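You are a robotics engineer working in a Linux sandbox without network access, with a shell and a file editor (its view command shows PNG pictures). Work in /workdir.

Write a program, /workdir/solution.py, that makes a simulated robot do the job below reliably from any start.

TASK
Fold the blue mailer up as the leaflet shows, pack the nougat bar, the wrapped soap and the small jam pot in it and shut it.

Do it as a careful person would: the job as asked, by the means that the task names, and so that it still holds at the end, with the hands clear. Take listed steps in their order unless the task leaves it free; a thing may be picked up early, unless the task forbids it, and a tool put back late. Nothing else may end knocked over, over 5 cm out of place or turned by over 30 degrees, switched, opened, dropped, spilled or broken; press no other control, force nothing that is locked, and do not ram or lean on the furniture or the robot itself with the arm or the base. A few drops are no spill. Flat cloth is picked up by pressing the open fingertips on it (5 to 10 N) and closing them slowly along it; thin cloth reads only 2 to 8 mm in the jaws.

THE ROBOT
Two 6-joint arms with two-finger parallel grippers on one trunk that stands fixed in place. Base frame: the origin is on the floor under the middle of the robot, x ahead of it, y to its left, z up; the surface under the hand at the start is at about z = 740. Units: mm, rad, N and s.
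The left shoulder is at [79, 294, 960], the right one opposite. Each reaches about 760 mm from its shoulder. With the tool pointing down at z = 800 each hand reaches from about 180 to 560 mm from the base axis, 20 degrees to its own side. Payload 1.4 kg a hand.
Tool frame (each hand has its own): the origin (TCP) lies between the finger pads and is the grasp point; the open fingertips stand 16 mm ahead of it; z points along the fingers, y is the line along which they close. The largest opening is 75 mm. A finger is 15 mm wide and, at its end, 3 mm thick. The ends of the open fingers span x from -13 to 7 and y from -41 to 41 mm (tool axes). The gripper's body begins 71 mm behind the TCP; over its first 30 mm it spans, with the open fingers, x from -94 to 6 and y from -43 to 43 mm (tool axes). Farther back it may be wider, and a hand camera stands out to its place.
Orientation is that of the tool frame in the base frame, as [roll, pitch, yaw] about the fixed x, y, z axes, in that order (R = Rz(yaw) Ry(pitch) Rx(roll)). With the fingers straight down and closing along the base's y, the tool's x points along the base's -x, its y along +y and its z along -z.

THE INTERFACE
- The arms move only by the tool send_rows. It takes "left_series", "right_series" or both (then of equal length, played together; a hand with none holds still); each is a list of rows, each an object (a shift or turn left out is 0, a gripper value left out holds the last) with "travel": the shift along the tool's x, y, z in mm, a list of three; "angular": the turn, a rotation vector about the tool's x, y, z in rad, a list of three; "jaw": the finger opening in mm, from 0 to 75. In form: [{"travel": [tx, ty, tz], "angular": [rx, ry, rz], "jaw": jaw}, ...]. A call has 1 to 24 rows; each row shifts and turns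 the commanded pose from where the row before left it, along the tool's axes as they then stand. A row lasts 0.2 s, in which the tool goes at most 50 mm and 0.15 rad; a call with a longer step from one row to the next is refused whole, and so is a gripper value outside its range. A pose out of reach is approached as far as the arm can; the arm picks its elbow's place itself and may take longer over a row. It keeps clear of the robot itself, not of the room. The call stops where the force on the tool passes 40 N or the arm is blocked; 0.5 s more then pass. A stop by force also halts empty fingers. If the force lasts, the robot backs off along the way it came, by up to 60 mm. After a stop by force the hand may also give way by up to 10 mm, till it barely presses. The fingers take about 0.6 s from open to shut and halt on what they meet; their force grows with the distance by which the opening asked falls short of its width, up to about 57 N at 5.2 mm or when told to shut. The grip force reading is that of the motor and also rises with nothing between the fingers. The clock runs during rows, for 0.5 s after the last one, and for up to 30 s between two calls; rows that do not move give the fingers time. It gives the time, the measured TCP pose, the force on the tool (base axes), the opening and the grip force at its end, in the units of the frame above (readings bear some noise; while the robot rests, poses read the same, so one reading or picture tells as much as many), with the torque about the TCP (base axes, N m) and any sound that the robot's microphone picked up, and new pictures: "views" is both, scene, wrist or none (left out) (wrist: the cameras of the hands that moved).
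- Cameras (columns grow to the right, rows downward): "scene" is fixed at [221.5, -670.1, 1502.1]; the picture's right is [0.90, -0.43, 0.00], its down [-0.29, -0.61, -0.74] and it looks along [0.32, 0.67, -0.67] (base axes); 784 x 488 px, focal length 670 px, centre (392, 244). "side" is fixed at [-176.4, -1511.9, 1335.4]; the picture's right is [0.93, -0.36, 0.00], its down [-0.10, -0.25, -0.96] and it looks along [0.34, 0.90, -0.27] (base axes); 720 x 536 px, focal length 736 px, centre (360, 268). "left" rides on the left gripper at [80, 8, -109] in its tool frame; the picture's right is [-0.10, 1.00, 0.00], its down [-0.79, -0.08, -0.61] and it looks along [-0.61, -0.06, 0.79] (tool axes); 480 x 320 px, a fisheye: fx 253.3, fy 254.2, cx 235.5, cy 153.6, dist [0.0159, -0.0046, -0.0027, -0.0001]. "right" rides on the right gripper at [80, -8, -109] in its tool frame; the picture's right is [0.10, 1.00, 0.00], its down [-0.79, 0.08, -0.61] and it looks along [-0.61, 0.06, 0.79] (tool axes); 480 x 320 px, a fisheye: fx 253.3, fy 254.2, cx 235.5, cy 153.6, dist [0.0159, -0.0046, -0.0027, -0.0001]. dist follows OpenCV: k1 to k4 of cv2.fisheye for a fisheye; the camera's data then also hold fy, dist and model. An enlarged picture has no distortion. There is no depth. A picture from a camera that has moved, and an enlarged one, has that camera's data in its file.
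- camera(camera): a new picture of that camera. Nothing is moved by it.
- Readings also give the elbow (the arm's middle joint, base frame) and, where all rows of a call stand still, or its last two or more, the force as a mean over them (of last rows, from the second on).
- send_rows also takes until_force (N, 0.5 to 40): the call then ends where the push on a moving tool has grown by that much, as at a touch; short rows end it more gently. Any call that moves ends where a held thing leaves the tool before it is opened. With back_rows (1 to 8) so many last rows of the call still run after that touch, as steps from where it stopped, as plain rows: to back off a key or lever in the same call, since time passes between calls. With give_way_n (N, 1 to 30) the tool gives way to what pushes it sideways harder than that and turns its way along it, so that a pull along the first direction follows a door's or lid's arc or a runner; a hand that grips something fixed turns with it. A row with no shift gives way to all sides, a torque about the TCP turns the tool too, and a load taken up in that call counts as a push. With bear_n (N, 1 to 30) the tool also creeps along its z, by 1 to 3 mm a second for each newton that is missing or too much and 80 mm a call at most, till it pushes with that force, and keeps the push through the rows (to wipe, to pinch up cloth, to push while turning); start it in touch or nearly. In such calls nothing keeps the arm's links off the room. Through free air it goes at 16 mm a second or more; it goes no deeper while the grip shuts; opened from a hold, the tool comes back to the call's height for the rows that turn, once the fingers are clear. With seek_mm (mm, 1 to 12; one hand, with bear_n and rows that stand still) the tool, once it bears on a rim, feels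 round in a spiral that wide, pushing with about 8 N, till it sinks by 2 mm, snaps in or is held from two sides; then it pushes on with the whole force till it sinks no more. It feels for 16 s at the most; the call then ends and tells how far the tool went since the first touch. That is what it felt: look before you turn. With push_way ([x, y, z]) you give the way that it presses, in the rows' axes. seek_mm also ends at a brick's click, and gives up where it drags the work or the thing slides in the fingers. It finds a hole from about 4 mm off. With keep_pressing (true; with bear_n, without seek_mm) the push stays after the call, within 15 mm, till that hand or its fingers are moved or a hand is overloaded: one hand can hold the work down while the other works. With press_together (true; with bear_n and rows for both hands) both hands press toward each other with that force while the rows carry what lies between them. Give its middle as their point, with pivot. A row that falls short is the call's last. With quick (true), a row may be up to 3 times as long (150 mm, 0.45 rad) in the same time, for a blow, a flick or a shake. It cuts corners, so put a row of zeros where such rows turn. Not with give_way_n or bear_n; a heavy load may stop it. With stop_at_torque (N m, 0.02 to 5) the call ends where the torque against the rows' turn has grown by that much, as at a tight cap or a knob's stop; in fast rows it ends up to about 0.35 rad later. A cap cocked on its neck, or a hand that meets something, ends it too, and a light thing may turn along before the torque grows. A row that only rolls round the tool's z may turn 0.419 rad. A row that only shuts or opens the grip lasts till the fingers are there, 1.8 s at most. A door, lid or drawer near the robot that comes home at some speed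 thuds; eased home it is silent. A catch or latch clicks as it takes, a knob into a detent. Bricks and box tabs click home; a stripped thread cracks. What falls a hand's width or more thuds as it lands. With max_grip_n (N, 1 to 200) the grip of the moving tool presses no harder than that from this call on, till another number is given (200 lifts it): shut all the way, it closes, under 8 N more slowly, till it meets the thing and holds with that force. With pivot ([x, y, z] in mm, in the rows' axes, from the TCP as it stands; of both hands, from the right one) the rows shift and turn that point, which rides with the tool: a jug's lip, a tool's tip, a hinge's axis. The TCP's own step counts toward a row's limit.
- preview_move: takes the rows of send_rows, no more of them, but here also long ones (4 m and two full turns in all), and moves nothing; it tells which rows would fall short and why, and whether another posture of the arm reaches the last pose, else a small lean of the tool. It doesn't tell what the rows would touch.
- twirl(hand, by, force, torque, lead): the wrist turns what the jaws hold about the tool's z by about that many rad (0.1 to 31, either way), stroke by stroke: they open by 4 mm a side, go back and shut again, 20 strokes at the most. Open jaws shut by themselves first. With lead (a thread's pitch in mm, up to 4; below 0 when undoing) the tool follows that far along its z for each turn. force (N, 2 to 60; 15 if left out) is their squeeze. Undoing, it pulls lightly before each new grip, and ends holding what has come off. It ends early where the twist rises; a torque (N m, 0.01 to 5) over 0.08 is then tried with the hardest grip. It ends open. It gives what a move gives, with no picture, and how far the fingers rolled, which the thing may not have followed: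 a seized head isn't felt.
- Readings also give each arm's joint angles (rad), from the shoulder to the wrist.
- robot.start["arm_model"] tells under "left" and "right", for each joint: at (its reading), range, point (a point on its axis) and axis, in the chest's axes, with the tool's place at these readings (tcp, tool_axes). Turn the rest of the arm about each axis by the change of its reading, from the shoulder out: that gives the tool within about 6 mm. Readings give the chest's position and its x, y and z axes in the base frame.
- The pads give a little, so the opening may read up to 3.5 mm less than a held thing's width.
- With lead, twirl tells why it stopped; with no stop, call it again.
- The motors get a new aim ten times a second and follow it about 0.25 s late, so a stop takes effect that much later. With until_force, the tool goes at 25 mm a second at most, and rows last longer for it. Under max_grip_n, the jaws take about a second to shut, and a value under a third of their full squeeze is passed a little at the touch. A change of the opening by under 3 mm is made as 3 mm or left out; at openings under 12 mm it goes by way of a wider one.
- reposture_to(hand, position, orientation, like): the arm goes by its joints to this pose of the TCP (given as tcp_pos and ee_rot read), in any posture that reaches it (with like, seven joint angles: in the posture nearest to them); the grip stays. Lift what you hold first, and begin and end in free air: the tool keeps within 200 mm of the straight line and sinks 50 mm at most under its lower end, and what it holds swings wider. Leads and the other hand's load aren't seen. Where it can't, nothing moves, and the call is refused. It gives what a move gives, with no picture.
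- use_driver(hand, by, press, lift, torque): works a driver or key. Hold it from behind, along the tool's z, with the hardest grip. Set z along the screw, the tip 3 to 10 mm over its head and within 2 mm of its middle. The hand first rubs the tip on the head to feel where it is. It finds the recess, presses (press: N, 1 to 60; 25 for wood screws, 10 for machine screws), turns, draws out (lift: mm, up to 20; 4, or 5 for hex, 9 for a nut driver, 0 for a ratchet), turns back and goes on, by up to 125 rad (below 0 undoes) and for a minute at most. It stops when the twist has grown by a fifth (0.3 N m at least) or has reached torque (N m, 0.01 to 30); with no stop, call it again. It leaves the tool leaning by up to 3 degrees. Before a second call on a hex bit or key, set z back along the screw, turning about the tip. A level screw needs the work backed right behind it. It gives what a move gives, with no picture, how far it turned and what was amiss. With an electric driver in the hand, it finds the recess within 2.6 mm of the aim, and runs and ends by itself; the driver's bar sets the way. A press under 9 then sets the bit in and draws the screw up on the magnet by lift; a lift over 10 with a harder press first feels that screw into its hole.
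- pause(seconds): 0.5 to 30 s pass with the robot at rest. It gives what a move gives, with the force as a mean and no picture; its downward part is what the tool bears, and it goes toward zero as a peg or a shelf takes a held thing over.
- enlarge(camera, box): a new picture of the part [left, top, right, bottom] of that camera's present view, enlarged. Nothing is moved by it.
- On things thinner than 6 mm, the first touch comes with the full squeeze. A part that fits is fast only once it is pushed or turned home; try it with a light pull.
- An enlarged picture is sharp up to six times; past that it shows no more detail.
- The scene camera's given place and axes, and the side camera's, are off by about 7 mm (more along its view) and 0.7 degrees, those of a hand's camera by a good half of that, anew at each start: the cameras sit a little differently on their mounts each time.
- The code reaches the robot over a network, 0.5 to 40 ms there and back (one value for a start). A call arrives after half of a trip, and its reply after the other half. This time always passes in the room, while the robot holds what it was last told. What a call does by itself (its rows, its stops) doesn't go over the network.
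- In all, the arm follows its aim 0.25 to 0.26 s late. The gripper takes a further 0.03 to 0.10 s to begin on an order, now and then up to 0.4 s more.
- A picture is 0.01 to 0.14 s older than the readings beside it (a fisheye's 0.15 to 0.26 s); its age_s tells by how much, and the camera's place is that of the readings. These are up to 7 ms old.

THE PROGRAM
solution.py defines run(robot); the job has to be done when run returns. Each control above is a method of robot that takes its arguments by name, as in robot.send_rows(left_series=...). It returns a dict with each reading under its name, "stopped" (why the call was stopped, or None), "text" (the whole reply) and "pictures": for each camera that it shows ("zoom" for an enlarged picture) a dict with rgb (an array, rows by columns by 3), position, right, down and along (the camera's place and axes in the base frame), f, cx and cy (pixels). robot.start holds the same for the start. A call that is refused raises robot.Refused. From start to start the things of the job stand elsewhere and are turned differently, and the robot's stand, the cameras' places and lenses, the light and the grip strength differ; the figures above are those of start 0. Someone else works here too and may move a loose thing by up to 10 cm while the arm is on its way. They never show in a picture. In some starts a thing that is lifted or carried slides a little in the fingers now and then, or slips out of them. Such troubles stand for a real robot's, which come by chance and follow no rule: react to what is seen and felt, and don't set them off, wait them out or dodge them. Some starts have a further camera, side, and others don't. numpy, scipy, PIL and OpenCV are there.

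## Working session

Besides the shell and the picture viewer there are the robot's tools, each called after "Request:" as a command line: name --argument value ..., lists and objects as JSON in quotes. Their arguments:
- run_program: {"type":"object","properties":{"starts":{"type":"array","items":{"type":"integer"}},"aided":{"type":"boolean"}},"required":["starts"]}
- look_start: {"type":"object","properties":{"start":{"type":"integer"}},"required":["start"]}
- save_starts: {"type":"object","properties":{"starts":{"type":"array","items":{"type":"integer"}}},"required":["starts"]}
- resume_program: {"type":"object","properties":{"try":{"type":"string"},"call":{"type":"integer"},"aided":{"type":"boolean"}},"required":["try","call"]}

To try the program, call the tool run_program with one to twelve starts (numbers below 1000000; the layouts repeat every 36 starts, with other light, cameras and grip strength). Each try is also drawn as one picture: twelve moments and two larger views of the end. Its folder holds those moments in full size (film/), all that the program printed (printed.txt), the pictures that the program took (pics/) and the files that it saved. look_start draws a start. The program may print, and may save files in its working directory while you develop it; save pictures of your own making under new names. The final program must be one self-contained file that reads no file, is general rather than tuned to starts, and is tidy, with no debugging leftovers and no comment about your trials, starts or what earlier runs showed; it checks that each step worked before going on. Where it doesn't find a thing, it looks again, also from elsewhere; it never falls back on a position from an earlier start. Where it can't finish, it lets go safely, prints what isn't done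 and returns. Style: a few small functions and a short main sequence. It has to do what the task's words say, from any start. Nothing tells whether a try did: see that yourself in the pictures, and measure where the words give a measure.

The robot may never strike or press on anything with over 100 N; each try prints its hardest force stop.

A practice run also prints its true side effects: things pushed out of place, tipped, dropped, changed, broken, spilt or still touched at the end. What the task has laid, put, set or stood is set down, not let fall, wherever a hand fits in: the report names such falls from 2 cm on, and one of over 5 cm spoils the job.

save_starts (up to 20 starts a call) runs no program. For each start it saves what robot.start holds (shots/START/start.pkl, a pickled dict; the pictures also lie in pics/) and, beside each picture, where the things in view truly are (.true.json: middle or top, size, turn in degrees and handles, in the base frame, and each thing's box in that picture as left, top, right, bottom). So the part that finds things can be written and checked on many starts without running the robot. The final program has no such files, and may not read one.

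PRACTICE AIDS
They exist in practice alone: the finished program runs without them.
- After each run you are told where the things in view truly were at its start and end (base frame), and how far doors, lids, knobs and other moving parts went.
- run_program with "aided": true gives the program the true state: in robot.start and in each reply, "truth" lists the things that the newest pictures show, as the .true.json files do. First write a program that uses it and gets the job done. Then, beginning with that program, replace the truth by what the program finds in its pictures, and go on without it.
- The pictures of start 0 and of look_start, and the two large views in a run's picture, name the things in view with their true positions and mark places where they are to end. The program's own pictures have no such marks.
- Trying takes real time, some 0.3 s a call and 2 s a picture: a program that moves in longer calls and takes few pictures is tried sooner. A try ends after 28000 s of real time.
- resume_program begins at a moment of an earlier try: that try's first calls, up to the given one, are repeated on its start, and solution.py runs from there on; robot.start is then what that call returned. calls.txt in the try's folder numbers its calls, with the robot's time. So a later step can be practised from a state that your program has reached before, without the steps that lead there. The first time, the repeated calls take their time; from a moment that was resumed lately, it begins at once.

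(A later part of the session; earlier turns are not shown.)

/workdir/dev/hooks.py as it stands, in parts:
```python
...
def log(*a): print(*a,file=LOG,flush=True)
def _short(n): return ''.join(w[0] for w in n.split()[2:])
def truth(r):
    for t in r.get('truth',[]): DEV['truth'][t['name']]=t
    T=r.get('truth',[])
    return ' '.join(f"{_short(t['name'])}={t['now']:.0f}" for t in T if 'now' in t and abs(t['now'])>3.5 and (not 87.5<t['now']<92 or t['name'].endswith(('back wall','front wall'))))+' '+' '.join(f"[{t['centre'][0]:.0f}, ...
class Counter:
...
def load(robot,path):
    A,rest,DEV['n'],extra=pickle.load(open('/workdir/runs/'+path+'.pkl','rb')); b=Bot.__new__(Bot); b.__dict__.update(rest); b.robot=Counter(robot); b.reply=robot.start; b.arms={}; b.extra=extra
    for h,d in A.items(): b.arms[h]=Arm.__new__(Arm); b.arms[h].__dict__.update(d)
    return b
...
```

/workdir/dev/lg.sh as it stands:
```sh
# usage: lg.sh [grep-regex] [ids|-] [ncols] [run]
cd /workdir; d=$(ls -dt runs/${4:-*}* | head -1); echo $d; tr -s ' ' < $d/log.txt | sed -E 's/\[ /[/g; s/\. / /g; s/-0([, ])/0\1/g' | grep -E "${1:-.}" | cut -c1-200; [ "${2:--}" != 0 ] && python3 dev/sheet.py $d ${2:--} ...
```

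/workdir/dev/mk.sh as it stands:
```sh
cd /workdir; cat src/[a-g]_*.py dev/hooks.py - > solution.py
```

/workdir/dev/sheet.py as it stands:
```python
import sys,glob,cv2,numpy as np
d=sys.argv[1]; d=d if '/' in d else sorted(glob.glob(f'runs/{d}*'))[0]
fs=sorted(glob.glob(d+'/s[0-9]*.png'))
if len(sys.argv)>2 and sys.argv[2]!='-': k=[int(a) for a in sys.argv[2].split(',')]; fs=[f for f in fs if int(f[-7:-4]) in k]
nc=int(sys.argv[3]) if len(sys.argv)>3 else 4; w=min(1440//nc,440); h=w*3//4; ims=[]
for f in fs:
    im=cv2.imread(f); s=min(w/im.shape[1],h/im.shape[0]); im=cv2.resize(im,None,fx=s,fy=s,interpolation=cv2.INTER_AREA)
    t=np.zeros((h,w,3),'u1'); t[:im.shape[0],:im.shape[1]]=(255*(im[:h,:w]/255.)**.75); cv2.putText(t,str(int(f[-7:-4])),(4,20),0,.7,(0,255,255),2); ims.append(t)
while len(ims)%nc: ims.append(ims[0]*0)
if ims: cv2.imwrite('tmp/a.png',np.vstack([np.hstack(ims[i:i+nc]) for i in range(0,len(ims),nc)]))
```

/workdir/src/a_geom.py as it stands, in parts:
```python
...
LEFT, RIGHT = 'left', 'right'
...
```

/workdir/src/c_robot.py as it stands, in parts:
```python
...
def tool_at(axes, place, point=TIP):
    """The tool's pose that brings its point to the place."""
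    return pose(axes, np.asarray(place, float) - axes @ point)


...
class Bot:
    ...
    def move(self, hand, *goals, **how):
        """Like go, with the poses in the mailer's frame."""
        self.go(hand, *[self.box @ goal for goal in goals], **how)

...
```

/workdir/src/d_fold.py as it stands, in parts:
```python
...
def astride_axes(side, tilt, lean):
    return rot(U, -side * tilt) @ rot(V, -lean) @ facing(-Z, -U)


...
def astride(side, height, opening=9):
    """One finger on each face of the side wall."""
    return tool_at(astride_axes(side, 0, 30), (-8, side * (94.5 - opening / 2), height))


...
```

```bash
cd /workdir; python3 - <<'E'
s=open('dev/hooks.py').read()
s=s.replace("""f"{_short(t['name'])}={t['now']:.0f}" for t in T if""","""f"{_short(t['name'])}={t['now']:.{DEV.get('digits',0)}f}" for t in T if""")
s=s.replace("t['name'].endswith(('back wall','front wall'))","t['name'].endswith(DEV.get('always',('back wall','front wall')))")
open('dev/hooks.py','w').write(s)
E
cat > tmp/exp1.txt <<'E'
def run(robot):
    bot=load(robot,'072_start24/press_tabs_left'); hand=LEFT; side=1; DEV['digits']=1; DEV['always']=('left outer wall','front wall')
    def palm(height, u=24): return tool_at(astride_axes(side, 0, 47), (u, side * 90, height))
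    try:
        bot.clicks=0
        bot.move(hand, astride(side, 16), astride(side, 20), palm(30, 0), palm(30, 38), palm(26), jaw=13, step=10, turn=4)
        bot.move(hand, palm(3), palm(2.7), palm(2.4), jaw=12, step=4)
        for h,g in (2,6),(1,6),(0,10),(-1,4),(-2,14),(-3,3),(-4,30),(-5,10),(-6,3):
            bot.move(hand, *[palm(h - k) for k in (.2,.4,.6,.8,1)], jaw=0, max_grip_n=g); log('g',g,bot.reply['left_gripper_force'])
            if bot.clicks>1: break
    except Exception as e: log(repr(e))
E
sh dev/mk.sh < tmp/exp1.txt
```

```text
(no output)
```

Request:
resume_program --try "072_start24" --call 212 --aided true

```text
start 24: the program ran to its end; ended at 332 s after 5 calls; force stops 0; side effects: gift mailer right side is still touched; gift mailer right inner is still touched; gift mailer left side is still touched; gift mailer left inner is still touched; gift mailer left roll is still touched; picture: runs/073_start24/film.png
truly, at the start (base frame, mm): blue mailer middle [468.0, -321.0, 741.0], turned -71.0 degrees; nougat bar middle [713.0, 8.0, 748.0], turned 112.0 degrees; blue mailer inside top [472.0, -320.0, 743.0], turned -71.0 degrees; wrapped soap middle [512.0, 6.0, 750.0], turned 34.0 degrees; small jam pot middle [486.0, 124.0, 755.0], turned 117.0 degrees; blue mailer left front ear middle [350.0, -240.0, 741.0], turned to -0.0 degrees (shut 90.0, open 0.0); blue mailer left outer wall middle [428.0, -204.0, 741.0], turned to -0.0 degrees (shut 90.0, open 0.0); blue mailer left wall top middle [417.0, -172.0, 741.0], turned to 0.0 degrees (shut 90.0, open 0.0); blue mailer left inner wall middle [407.0, -140.0, 741.0], turned to 0.0 degrees (shut 90.0, open 0.0); blue mailer front wall middle [386.0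, -349.0, 741.0], turned to 0.0 degrees (shut 90.0, open 0.0); blue mailer left back ear middle [512.0, -185.0, 741.0], turned to 0.0 degrees (shut 90.0, open 0.0); blue mailer back wall middle [551.0, -293.0, 741.0], turned to -0.0 degrees (shut 90.0, open 0.0); blue mailer right front ear middle [423.0, -458.0, 741.0], turned to -0.0 degrees (shut 90.0, open 0.0); blue mailer right outer wall middle [508.0, -439.0, 741.0], turned to -0.0 degrees (shut 90.0, open 0.0); blue mailer left lid wing middle [599.0, -167.0, 741.0], turned to 0.0 degrees (shut 90.0, open 0.0); blue mailer right wall top middle [518.0, -471.0, 741.0], turned to 0.0 degrees (shut 90.0, open 0.0)
truly, at the end (base frame, mm): blue mailer middle [418.0, -181.0, 742.0], turned -103.0 degrees; nougat bar middle [713.0, 8.0, 748.0], turned 112.0 degrees; blue mailer inside top [422.0, -182.0, 743.0], turned -103.0 degrees; wrapped soap middle [529.0, 47.0, 750.0], turned 36.0 degrees; small jam pot middle [486.0, 124.0, 755.0], turned 117.0 degrees; blue mailer left outer wall middle [440.0, -91.0, 772.0], turned to 90.1 degrees (shut 90.0, open 0.0); blue mailer left inner wall middle [438.0, -97.0, 774.0], turned to 100.1 degrees (shut 90.0, open 0.0); blue mailer right inner wall middle [398.0, -266.0, 773.0], turned to 98.4 degrees (shut 90.0, open 0.0); blue mailer right outer wall middle [397.0, -272.0, 772.0], turned to 90.0 degrees (shut 90.0, open 0.0); blue mailer right front ear middle [366.0, -262.0, 771.0], turned to 89.6 degrees (shut 90.0, open 0.0); blue mailer right wall top middle [398.0, -269.0, 803.0], turned to 82.1 degrees (shut 90.0, open 0.0); blue mailer left front ear middle [408.0, -86.0, 771.0], turned to 89.6 degrees (shut 90.0, open 0.0); blue mailer left back ear middle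 [471.0, -101.0, 771.0], turned to 89.6 degrees (shut 90.0, open 0.0); blue mailer left wall top middle [439.0, -94.0, 803.0], turned to 80.3 degrees (shut 90.0, open 0.0); blue mailer right back ear middle [429.0, -276.0, 771.0], turned to 89.6 degrees (shut 90.0, open 0.0); blue mailer front wall middle [363.0, -168.0, 772.0], turned to 88.5 degrees (shut 90.0, open 0.0)
truly, parts that move: blue mailer left front ear turns from 90 (shut) to 0 (open) degrees: -0 at the start, -2.4 to 166.8 on the way, 89.6 at the end; blue mailer left outer wall turns from 90 (shut) to 0 (open) degrees: -0 at the start, -2.9 to 90.5 on the way, 90.1 at the end; blue mailer left wall top turns from 90 (shut) to 0 (open) degrees: 0 at the start, 0 to 80.3 on the way, 80.3 at the end; blue mailer left inner wall turns from 90 (shut) to 0 (open) degrees: 0 at the start, 0 to 124 on the way, 100.1 at the end; blue mailer front wall turns from 90 (shut) to 0 (open) degrees: 0 at the start, 0 to 138 on the way, 88.5 at the end; blue mailer left back ear turns from 90 (shut) to 0 (open) degrees: 0 at the start, -2.1 to 172 on the way, 89.6 at the end; blue mailer back wall turns from 90 (shut) to 0 (open) degrees: -0 at the start, -0 to 92.4 on the way, 86.6 at the end; blue mailer right front ear turns from 90 (shut) to 0 (open) degrees: -0 at the start, -2.6 to 172 on the way, 89.6 at the end
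```

```bash
cd /workdir; sh dev/lg.sh . 0 | sed -E 's/r(iw|wt)=[0-9.]+ //g'
```

```text
runs/073_start24
213 l 325 run to 24,90,26 e -3,1,-3 F 1,-2,-1 w 11.5 | liw=120.8 low=90.4 lwt=55.9 fw=88.4 [419,-181,1] y-13 t0
214 l 327 run to 24,90,2 e 1,2,10 F -10,6,17 w 11.5 | low=90.2 liw=109.3 lwt=69.2 fw=88.4 [418,-181,1] y-13 t0
215 l 329 run to 24,90,1 e 1,2,11 F -7,3,19 w 9.4 | low=90.0 liw=104.9 lwt=75.3 fw=87.8 [418,-181,0] y-13 t0
g 6 8.0
216 l 330 run to 24,90,0 e 1,2,11 F -9,4,19 w 9.8 | low=89.9 liw=101.4 lwt=78.9 fw=87.8 [418,-181,0] y-13 t0
g 6 8.5
 TEXT 217 heard: click, click
217 l 332 run to 24,90,-1 e 1,2,12 F -9,5,22 w 9.8 | low=90.1 liw=100.1 lwt=80.3 fw=88.5 [418,-181,1] y-13 t0
g 10 8.6
```

```bash
cd /workdir && wc -l src/*.py && ls dev
```

```text
  177 src/a_geom.py
  191 src/b_vision.py
  306 src/c_robot.py
  403 src/d_fold.py
  185 src/e_pack.py
   88 src/f_close.py
   26 src/g_main.py
 1376 total
base0.py
bot.py
bot0.py
calib1.py
calib2.py
calib3.py
calib4.py
chk.py
core.py
dry.py
ed.py
help.py
hooks.py
lg.sh
mk.sh
ops.py
ops2.py
sheet.py
vis.py
```

```bash
cd /workdir && cat src/d_fold.py
```

```text
# ---------------------------------------------------------------- front and back walls

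PINCH_V = -25
FINGER = np.array([(x, s * y, z) for z, y, xs in ((16, 3, (5, -8)), (5, 4.5, (6, -17)), (-5, 6, (6.5, -25)),
                                                  (-15, 7.5, (7, -34)), (-25, 9, (8, -45)), (-37, 13, (9, -60)))
                   for x in xs for s in (1, -1)], float)


def up(height):
    return shift(z=height)


def sweep(start, end, step):
    return np.linspace(start, end, int(abs(end - start) / step) + 2)[1:]


def shut(bot, hand, **how):
    """Closes the fingers where they are and gives the opening."""
    grip = bot.aim(hand)
    bot.move(hand, up(1) @ grip, up(.5) @ grip, grip, jaw=0, **how)
    return bot.opening(hand)


def pry_pose(tilt, opening=72, back=0):
    """One fingertip on the base just inside the front crease, the other beyond the front wall's edge."""
    return tool_at(rot(V, tilt) @ facing(-Z, -V), (-47 - back, PINCH_V, CARD / 2), fingertip(-1, opening))


def handier_place(bot, least_x):
    """A pose near the blank's own where its front wall is easier to reach, away from the goods and the leaflet."""
    def ease(box):
        return bot.arms[RIGHT].ease([box @ pry_pose(tilt) for tilt in (-14, 34)])

    old, best = apply(bot.box, EDGE_PLACE), (ease(bot.box), None)
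    changes = [(x, y, turn) for x in range(-60, 41, 20) for y in range(0, -181, -30) for turn in range(0, -41, -10)]
    if best[0] > .03:
        return None
    for x, y, turn in sorted(changes, key=lambda change: norm(vec(*change) * (1, .7, 4))):
        moved = shift(x, y) @ bot.box @ pose(rot(Z, turn))
        new = apply(moved, EDGE_PLACE)
        left_edge = np.where(abs(new[:, :1] - old[:, 0]) < 25, old[:, 1], -70).max(1)
        if (best[0] < .13 and new[:, 0].max() < max(old[:, 0].max() + 10, 600) and moved[0, 3] > least_x
                and (new[:, 1] < left_edge + 3).all()):
            best = max(best, (ease(moved), moved), key=lambda pair: pair[0])
    return best[1]


def slide_blank(bot, place):
    """Slides the blank there under both fingertips; pressed on a side flap, it turns with them."""
    arm, change = bot.arms[RIGHT], place @ inv(bot.box)
    spots = [apply(bot.box, (0, v, CARD / 2)) for v in (-190, -125, -40, 30)]
    start = max((tool_at(leaning(arm.bearing(spot), lean), spot) for spot in spots for lean in (5, 20)),
                key=lambda start: min(.15, arm.ease([start, change @ start])))
    way = (inv(place) @ (change @ start - start))[:3, 3]
    bot.go(RIGHT, up(60) @ start, up(5) @ start, jaw=56)
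    bot.go(RIGHT, start, step=2, push=-9 * Z)
    bot.box = place
    bot.go(RIGHT, change @ start, step=8, turn=3, push=4.5 * way / norm(way) - 9 * Z)
    bot.go(RIGHT, up(50) @ change @ start, step=12)


def refind_blank(bot):
    """Looks for the blank from high above its last known place."""
    arm, above = bot.arms[RIGHT], bot.box[:3, 3] + 160 * Z
    bot.go(RIGHT, max((tool_at(leaning(arm.bearing(above), lean), above) for lean in (10, 25, 40)),
                      key=lambda goal: min(.15, arm.ease([goal]))), jaw=72)
    found = find_blank([bot.photograph(RIGHT)], heading(bot.box[:, 0]) + np.arange(-48, 49, 3))
    bot.box = bot.box if found is None else found
    bot.look(RIGHT, {'front': 8})


def hover_at_front(bot, least_x):
    """Comes over the front wall and looks until the blank is found right under the hand and in easy reach."""
    for _ in range(6):
        place, before = handier_place(bot, least_x), bot.box
        if place is not None:
            slide_blank(bot, place)
        else:
            bot.move(RIGHT, up(45) @ pry_pose(-2), jaw=72)
            if bot.look(RIGHT, {'front': 8}) and norm(twist(inv(before) @ bot.box)) < 20:
                return
        refind_blank(bot)
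    raise Stuck('the front wall could not be reached')


def pry_front(bot, press):
    """Holds the base down with one finger while the other catches the front wall's edge and tips it up."""
    bot.move(RIGHT, up(4) @ pry_pose(-2), jaw=72)
    bot.move(RIGHT, pry_pose(-2), step=2, push=-press * Z)
    bot.move(RIGHT, *[pry_pose(-2, back=-k) for k in (.2, .4, .6)], jaw=0, max_grip_n=10, push=-press * Z)
    width = bot.opening(RIGHT)
    bot.move(RIGHT, *[pry_pose(tilt, width, 36 - width / 2) for tilt in sweep(0, 32, 5)], push=-press * Z)
    bot.go(RIGHT, jaw=75, push=-press * Z, max_grip_n=200)
    bot.folds['front'] = bot.folds.get('front', 0) * .6 + 12


def front_grip(angle, height, v=PINCH_V, skew=0):
    """The fingers on both faces of the front wall, with their tips so high above its crease."""
    return panel('front', front=angle) @ tool_at(rot(Z, skew) @ facing(U, -V), (-56.5 - height, v, 0))


def pinch_front(bot):
    """Gets one finger under the half-raised front wall and lifts it upright between both."""
    lean, rest = 14, bot.folds['front']

    def edge(angle):
        return apply(panel('front', front=angle), (-117.7, PINCH_V, -CARD / 2))

    depth = (edge(rest)[2] - .75) / cos(lean)

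    def width(angle):
        return depth * cos(lean + angle) / sin(lean + angle) + CARD

    def fork(angle, extra=0):
        return tool_at(rot(V, -lean) @ facing(-Z, -V), edge(angle), fingertip(1, width(angle) + extra) - depth * Z)

    bot.move(RIGHT, shift(-7, 0, 30) @ fork(rest, 8), shift(-7, 0, 1) @ fork(rest, 8), jaw=min(75, width(rest) + 8))
    bot.move(RIGHT, fork(rest, 4), step=4)
    bot.move(RIGHT, *map(fork, np.linspace(rest, rest + 3, 5)), jaw=0, max_grip_n=12, push=-5 * Z)
    bot.move(RIGHT, *map(fork, sweep(rest + 3, rest + 13, 3)), push=-5 * Z)
    bot.move(RIGHT, *map(fork, sweep(rest + 13, 90 - lean, 6)), jaw=0, max_grip_n=200, push=-6 * Z)
    bot.move(RIGHT, front_grip(88, 63 - depth), push=-4 * Z)
    bot.folds['front'] = 87
    if 1.5 < bot.opening(RIGHT) < 4.5 and bot.look(RIGHT, {'front': 2}):
        u, v, _ = apply(inv(bot.box @ panel('front', **bot.folds)) @ bot.measured(RIGHT), TIP)
        return -56.5 - u, v
    bot.go(RIGHT, jaw=50)
    bot.folds['front'] = rest


def take_front_wall(bot):
    """Ends with the front wall upright in the right hand; gives the grip's height and place along it."""
    press, least_x = 25, bot.box[0, 3] - 75
    for _ in range(8):
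        hover_at_front(bot, least_x)
        try:
            if bot.folds['front'] < 17:
                pry_front(bot, press)
            elif grip := pinch_front(bot):
                return grip
        except Blocked:
            press -= 4
            bot.go(RIGHT, jaw=75, max_grip_n=200)
    raise Stuck('the front wall could not be raised')


def crease_walls(bot, grip):
    """Hangs the blank from its front wall; the left hand takes a back ear and overbends both walls."""
    hinge = pose(rot(Z, 20) @ rot(U, 35), (300, -80, 980)) @ shift(56.5)
    bot.move(RIGHT, up(60) @ front_grip(85, *grip), up(220) @ front_grip(62, *grip),
             inv(bot.box) @ hinge @ front_grip(62, *grip), step=25, turn=6)
    hanging = 28
    bot.box = hinge @ about(-56.5 * U, V, 62 - hanging)

    def ear_grip(v=100):
        return tool_at(facing(-V, -U), (88, v, 0))

    bot.move(LEFT, ear_grip(200), jaw=70)
    bot.move(LEFT, ear_grip(), step=25)
    if not 1.3 < shut(bot, LEFT) < 4.5:
        raise Stuck('the back ear was not caught')

    def bent(front, back=0, v=100):
        return about(-56.5 * U, V, hanging - front) @ panel('back', back=back) @ ear_grip(v)

    bot.move(LEFT, *map(bent, sweep(hanging, 148, 7)))
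    bot.move(LEFT, *map(bent, sweep(148, 15, 7)))
    bot.move(LEFT, *[bent(15, angle) for angle in sweep(0, 160, 7)])
    bot.robot.pause(seconds=4)
    bot.move(LEFT, *[bent(15, angle) for angle in sweep(160, 80, 7)], bent(28, 70))
    bot.go(LEFT, jaw=60)
    bot.move(LEFT, bent(28, 70, 190))
    bot.park(LEFT)


def lay_down(bot, grip, place):
    """Sets the blank down there and holds it by the upright front wall, clear of the left ears."""
    bot.box = place
    bot.move(RIGHT, up(150) @ front_grip(62, *grip), up(40) @ front_grip(70, *grip), up(2) @ front_grip(88, *grip),
             step=20)
    bot.move(RIGHT, front_grip(75, *grip), front_grip(62, *grip), jaw=36)
    bot.move(RIGHT, front_grip(62, 100, -55, 25))
    bot.folds = {'front': 57, 'back': 66}
    if not bot.look(RIGHT, {'front': 8, 'back': 8, 'lid': 4}, slack=10):
        raise Stuck('the blank was not found after laying it down')
    angle = bot.folds['front']
    bot.move(RIGHT, *[front_grip(angle + 2, height, -55, 25) for height in (80, 50, 33)], jaw=30, step=20)
    bot.move(RIGHT, *[front_grip(angle + more, 33, -55, 25) for more in (4, 6, 8, 10)], jaw=0)
    if not 1.3 < bot.opening(RIGHT) < 4.5:
        raise Stuck('the front wall was not caught again')
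    bot.move(RIGHT, front_grip(90, 33, -55, 25), push=-4 * Z)
    bot.box, bot.folds['front'] = place, 90
    bot.move(RIGHT, front_grip(90, 33, -55, 25), step=15, push=-10 * Z)


# ---------------------------------------------------------------- ears

def rod(side, azimuth, pitch):
    """The tool's axes with the shut fingers reaching in from that side, turned by azimuth toward the lid."""
    return facing(vec(sin(azimuth) * cos(pitch), -side * cos(azimuth) * cos(pitch), -sin(pitch)),
                  vec(-cos(azimuth), -side * sin(azimuth), 0))


def front_ear_path(side):
    """The shut fingers sweep the front ear round until it nearly lies on the front wall."""
    axes = facing(vec(.18, -.84 if side > 0 else .36, -1), side * V)
    wall, path = panel('front', front=90), []
    finger = (FINGER - TIP) @ axes.T @ wall[:3, :3]
    finger = finger[finger[:, 0] > -22]
    for angle in (-25, 0, 20, 40, 60, 80, 100, 120, 135, 150, 160, 168, 174):
        normal = vec(0, -side * sin(angle), cos(angle))
        touch = vec(-91.5, side * (89.9 + 38 * cos(angle)), 38 * sin(angle)) - normal * CARD / 2
        path.append(tool_at(axes, apply(wall, touch - finger[(finger @ normal).argmax()] * (0, 1, 1))))
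    return path


def back_ear_path(side, wall):
    way = ((0, -22, 172), (0, -16, 124), (.05, 2, 127), (.2, 20, 122), (.5, 34, 106), (.75, 37, 86), (.9, 29, 64),
           (1, 18, 55), (1, 10, 52), (1, 5, 52))
    return [tool_at(rod(side, 25 + 21 * part, 32 + 8 * part), apply(panel('back', back=wall), (80.5, side * v, off)))
            for part, off, v in way]


def fold_ears(bot, hand):
    """Overbends both ears of the hand's side so that they stay turned in."""
    side = SIDE[hand]
    front, back = front_ear_path(side), back_ear_path(side, bot.folds['back'])
    walls = {'back': 4, 'lid': 3}
    bot.move(hand, shift(0, side * 40, 90) @ front[0], jaw=0)
    bot.look(hand, walls)
    bot.move(hand, shift(0, side * 10, 30) @ front[0], front[0])
    bot.move(hand, *front[1:-3], step=15)
    bot.move(hand, *front[-3:], shift(-2) @ front[-1], push=-4.5 * U)
    bot.move(hand, front[-5], front[-7], shift(0, side * 20, 70) @ front[-7])
    bot.folds[hand + ' front ear'] = 87
    bot.move(hand, shift(-30, side * 40, 90) @ back[0])
    bot.look(hand, {**walls, hand + ' front ear': 5})
    back = back_ear_path(side, bot.folds['back'] - 2 * (side > 0))
    bot.move(hand, *back[:2])
    bot.move(hand, *back[2:], step=15)
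    bot.move(hand, back[-3], shift(-10, side * 10, 70) @ back[-3])
    bot.folds[hand + ' back ear'] = 87


def stroke_back_wall(bot):
    """A stroke along the top of the left back ear pulls the back wall up; it springs back only a little."""
    start, *stroke = [tool_at(rod(1, 20, 12), (u, 73, z)) for u, z in ((38, 63), (30, 61), (20, 57), (12, 53))]
    bot.move(LEFT, shift(0, 10, 43) @ start, up(33) @ start)
    bot.move(LEFT, start, step=12, push=-6 * Z)
    bot.move(LEFT, *stroke, step=6, push=-8 * Z)
    bot.move(LEFT, up(15) @ stroke[-1], up(45) @ stroke[-1], shift(-20, 80, 75) @ stroke[-1])
    bot.folds['back'] = 76


def astride_axes(side, tilt, lean):
    return rot(U, -side * tilt) @ rot(V, -lean) @ facing(-Z, -U)


def at_ears(side, u, v, height):
    return tool_at(astride_axes(side, 0, 38), (u, side * v, height))


def right_back_wall(bot):
    """Takes the right back ear and turns the back wall upright, against the hold of the left double wall."""
    def grip(angle):
        return about(56.5 * U, V, 90 - angle) @ at_ears(-1, 20, 89.9, 26)

    for press in 12, 15, 19, 23, 23:
        bot.move(RIGHT, shift(-45, -15, 60) @ grip(88), jaw=30)
        bot.look(RIGHT, {'front': 3, 'back': 8, 'lid': 3, 'right back ear': 4}, slack=3)
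        angle = bot.folds['back']
        if angle > 85:
            bot.move(RIGHT, shift(-45, -90, 70) @ grip(88))
            return
        bot.move(RIGHT, shift(-15, 0, 45) @ grip(angle), grip(angle), step=20)
        shut(bot, RIGHT)
        bot.go(LEFT, jaw=0, max_grip_n=12)
        bot.move(RIGHT, grip(88), grip(88), grip(88), turn=2.5, push=-press * Z)
        bot.go(LEFT, jaw=0, max_grip_n=200)
        bot.folds['back'] = 87
        bot.move(RIGHT, grip(88), grip(88), shift(-15, 0, 45) @ grip(88), jaw=30)
    raise Stuck('the back wall would not stay upright')


# ---------------------------------------------------------------- side walls

def astride(side, height, opening=9):
    """One finger on each face of the side wall."""
    return tool_at(astride_axes(side, 0, 30), (-8, side * (94.5 - opening / 2), height))


def caliper(side, fold, low=32):
    """One fingertip backs the upright outer wall, the other holds the inner wall at that fold."""
    along = np.interp(fold, (90, 150), (45, 51))
    inner = (vec(93.3 - 6.8 * sin(fold / 2), 61 + 6.8 * cos(fold / 2)) + along * vec(-sin(fold), cos(fold))
             + CARD / 2 * vec(cos(fold), sin(fold)))
    span = vec(94.6, low) - inner
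    v, z = inner + span / 2
    return tool_at(astride_axes(side, -heading(span), 30), (-8, side * v, z)), norm(span)


def raise_side(bot, hand, lift):
    """The other hand lifts this side of the box and lowers its flap onto the fingers, which push it up and over."""
    side, holder = SIDE[hand], OTHER[hand]
    (over, width), hold = caliper(side, 70), bot.aim(holder)

    def finger(v, z, opening=0):
        return tool_at(over[:3, :3], (-8, side * v, z), fingertip(-side, opening))

    pokes = [(7, 190, 100)] + [(u, v, 24) for u in (20, -8) for v in (125, 85, 85, 125)]
    bot.move(hand, *[at_ears(side, *poke) for poke in pokes], jaw=0)
    bot.move(hand, finger(255, 135))
    bot.move(holder, lift @ hold, step=15)
    bot.move(hand, finger(260, 55), finger(185, 57))
    bot.move(holder, *[blend(hold, lift @ hold, part) for part in (.7, .45, .25, .12, .05)])
    bot.move(holder, hold, hold, hold, push=-8 * Z)
    bot.folds.update({hand + ' outer': 28, hand + ' top': 5, hand + ' inner': 5})
    bot.move(hand, finger(152, 88), finger(120, 98, width / 2), finger(95, 106, width), jaw=(0, width / 2, width), step=20)
    bot.move(hand, finger(72, 105, width), finger(56, 94, width), over, step=15)
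    rolls, widths = zip(*[caliper(side, fold, np.interp(fold, (90, 150), (32, 13))) for fold in (90, 105, 120, 135, 148)])
    bot.move(hand, *rolls, jaw=widths)
    bot.folds.update({f'{hand} {name}': 90 for name in ('front ear', 'back ear', 'outer', 'top', 'inner')})


def squeeze_side(bot, hand):
    """Squeezes the rolled inner wall flat on the ears, which clamps them."""
    side, widths = SIDE[hand], (38, 32, 25, 18, 11)
    bot.move(hand, *[astride(side, 9 + k, width - 2) for k, width in enumerate(widths)], jaw=widths, max_grip_n=200)
    bot.move(hand, *[astride(side, height) for height in (13.5, 14, 14.5)], jaw=0)
    if not 6.5 < bot.opening(hand) < 11:
        raise Stuck(f'the {hand} wall did not roll over')


def press_tabs(bot, hand):
    """Leans the hand till its palm lies on the double wall, and presses the wall's tabs into their slots."""
    def palm(height, u=24):
        return tool_at(astride_axes(side, 0, 47), (u, side * 90, height))

    side, bot.clicks = SIDE[hand], 0
    bot.move(hand, astride(side, 16), astride(side, 20), palm(30, 0), palm(30, 38), palm(26), jaw=13, step=10, turn=4)
    for height in 10, 4, 0, -3, -6, -9:
        bot.move(hand, palm(height), palm(height - .3), palm(height - .6), jaw=12, step=4)
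        if bot.clicks > (height > -5):
            bot.move(hand, palm(14), palm(26), astride(side, 26), jaw=18, turn=5)
            return
        bot.move(hand, *[palm(height - k) for k in (.8, 1, 1.2)], jaw=0)
    raise Stuck(f'the tabs of the {hand} wall did not click')


def hold_side(bot, hand):
    side = SIDE[hand]
    bot.move(hand, *[astride(side, height) for height in (80, 78, 50, 26)], jaw=26)
    bot.move(hand, *[astride(side, height) for height in (25, 24.5, 24)], jaw=0)
    if not 6.5 < bot.opening(hand) < 11:
        raise Stuck(f'the {hand} wall was not caught')


def release_side(bot, hand, away):
    grip = bot.aim(hand)
    bot.move(hand, up(1) @ grip, up(2) @ grip, up(3) @ grip, shift(-10, 0, 70) @ grip, shift(*away) @ grip, jaw=28)


def release_front(bot):
    grip = bot.aim(RIGHT)
    bot.go(RIGHT, jaw=40)
    bot.move(RIGHT, grip @ up(-50), shift(0, -60, 40) @ grip @ up(-50))


def carry(bot, hand, place, height=6):
    """The hand that holds the box takes it there."""
    grip = bot.aim(hand)
    bot.move(hand, up(height) @ grip, inv(bot.box) @ place @ up(height) @ grip, step=25, turn=5)
    bot.box = place
    bot.move(hand, grip, push=-6 * Z)


def fold_tray(bot):
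    """Steps 2 to 5 of the leaflet. The left wall clamps the ears until the right one is locked."""
    x = 395 + np.clip(bot.box[0, 3] - 450, 0, 15)
    grip = take_front_wall(bot)
    crease_walls(bot, grip)
    lay_down(bot, grip, on_table(x, -280, -12))
    fold_ears(bot, LEFT)
    bot.move(LEFT, shift(0, 130, 30) @ bot.aim(LEFT))
    carry(bot, RIGHT, on_table(x - 10, -175, -25), 4)
    stroke_back_wall(bot)
    raise_side(bot, LEFT, about(-150 * V, U, 15))
    squeeze_side(bot, LEFT)
    release_front(bot)
    carry(bot, LEFT, on_table(x + 5, -175, -10))
    fold_ears(bot, RIGHT)
    right_back_wall(bot)
    raise_side(bot, RIGHT, up(25) @ about(93.3 * V, -U, 14))
    squeeze_side(bot, RIGHT)
    press_tabs(bot, RIGHT)
    shut(bot, RIGHT, push=-8 * Z)
    press_tabs(bot, LEFT)
    release_side(bot, LEFT, (-20, 120, 130))
    carry(bot, RIGHT, on_table(x, -185, -40))
    release_side(bot, RIGHT, (10, -40, 150))
    bot.park(RIGHT)
```

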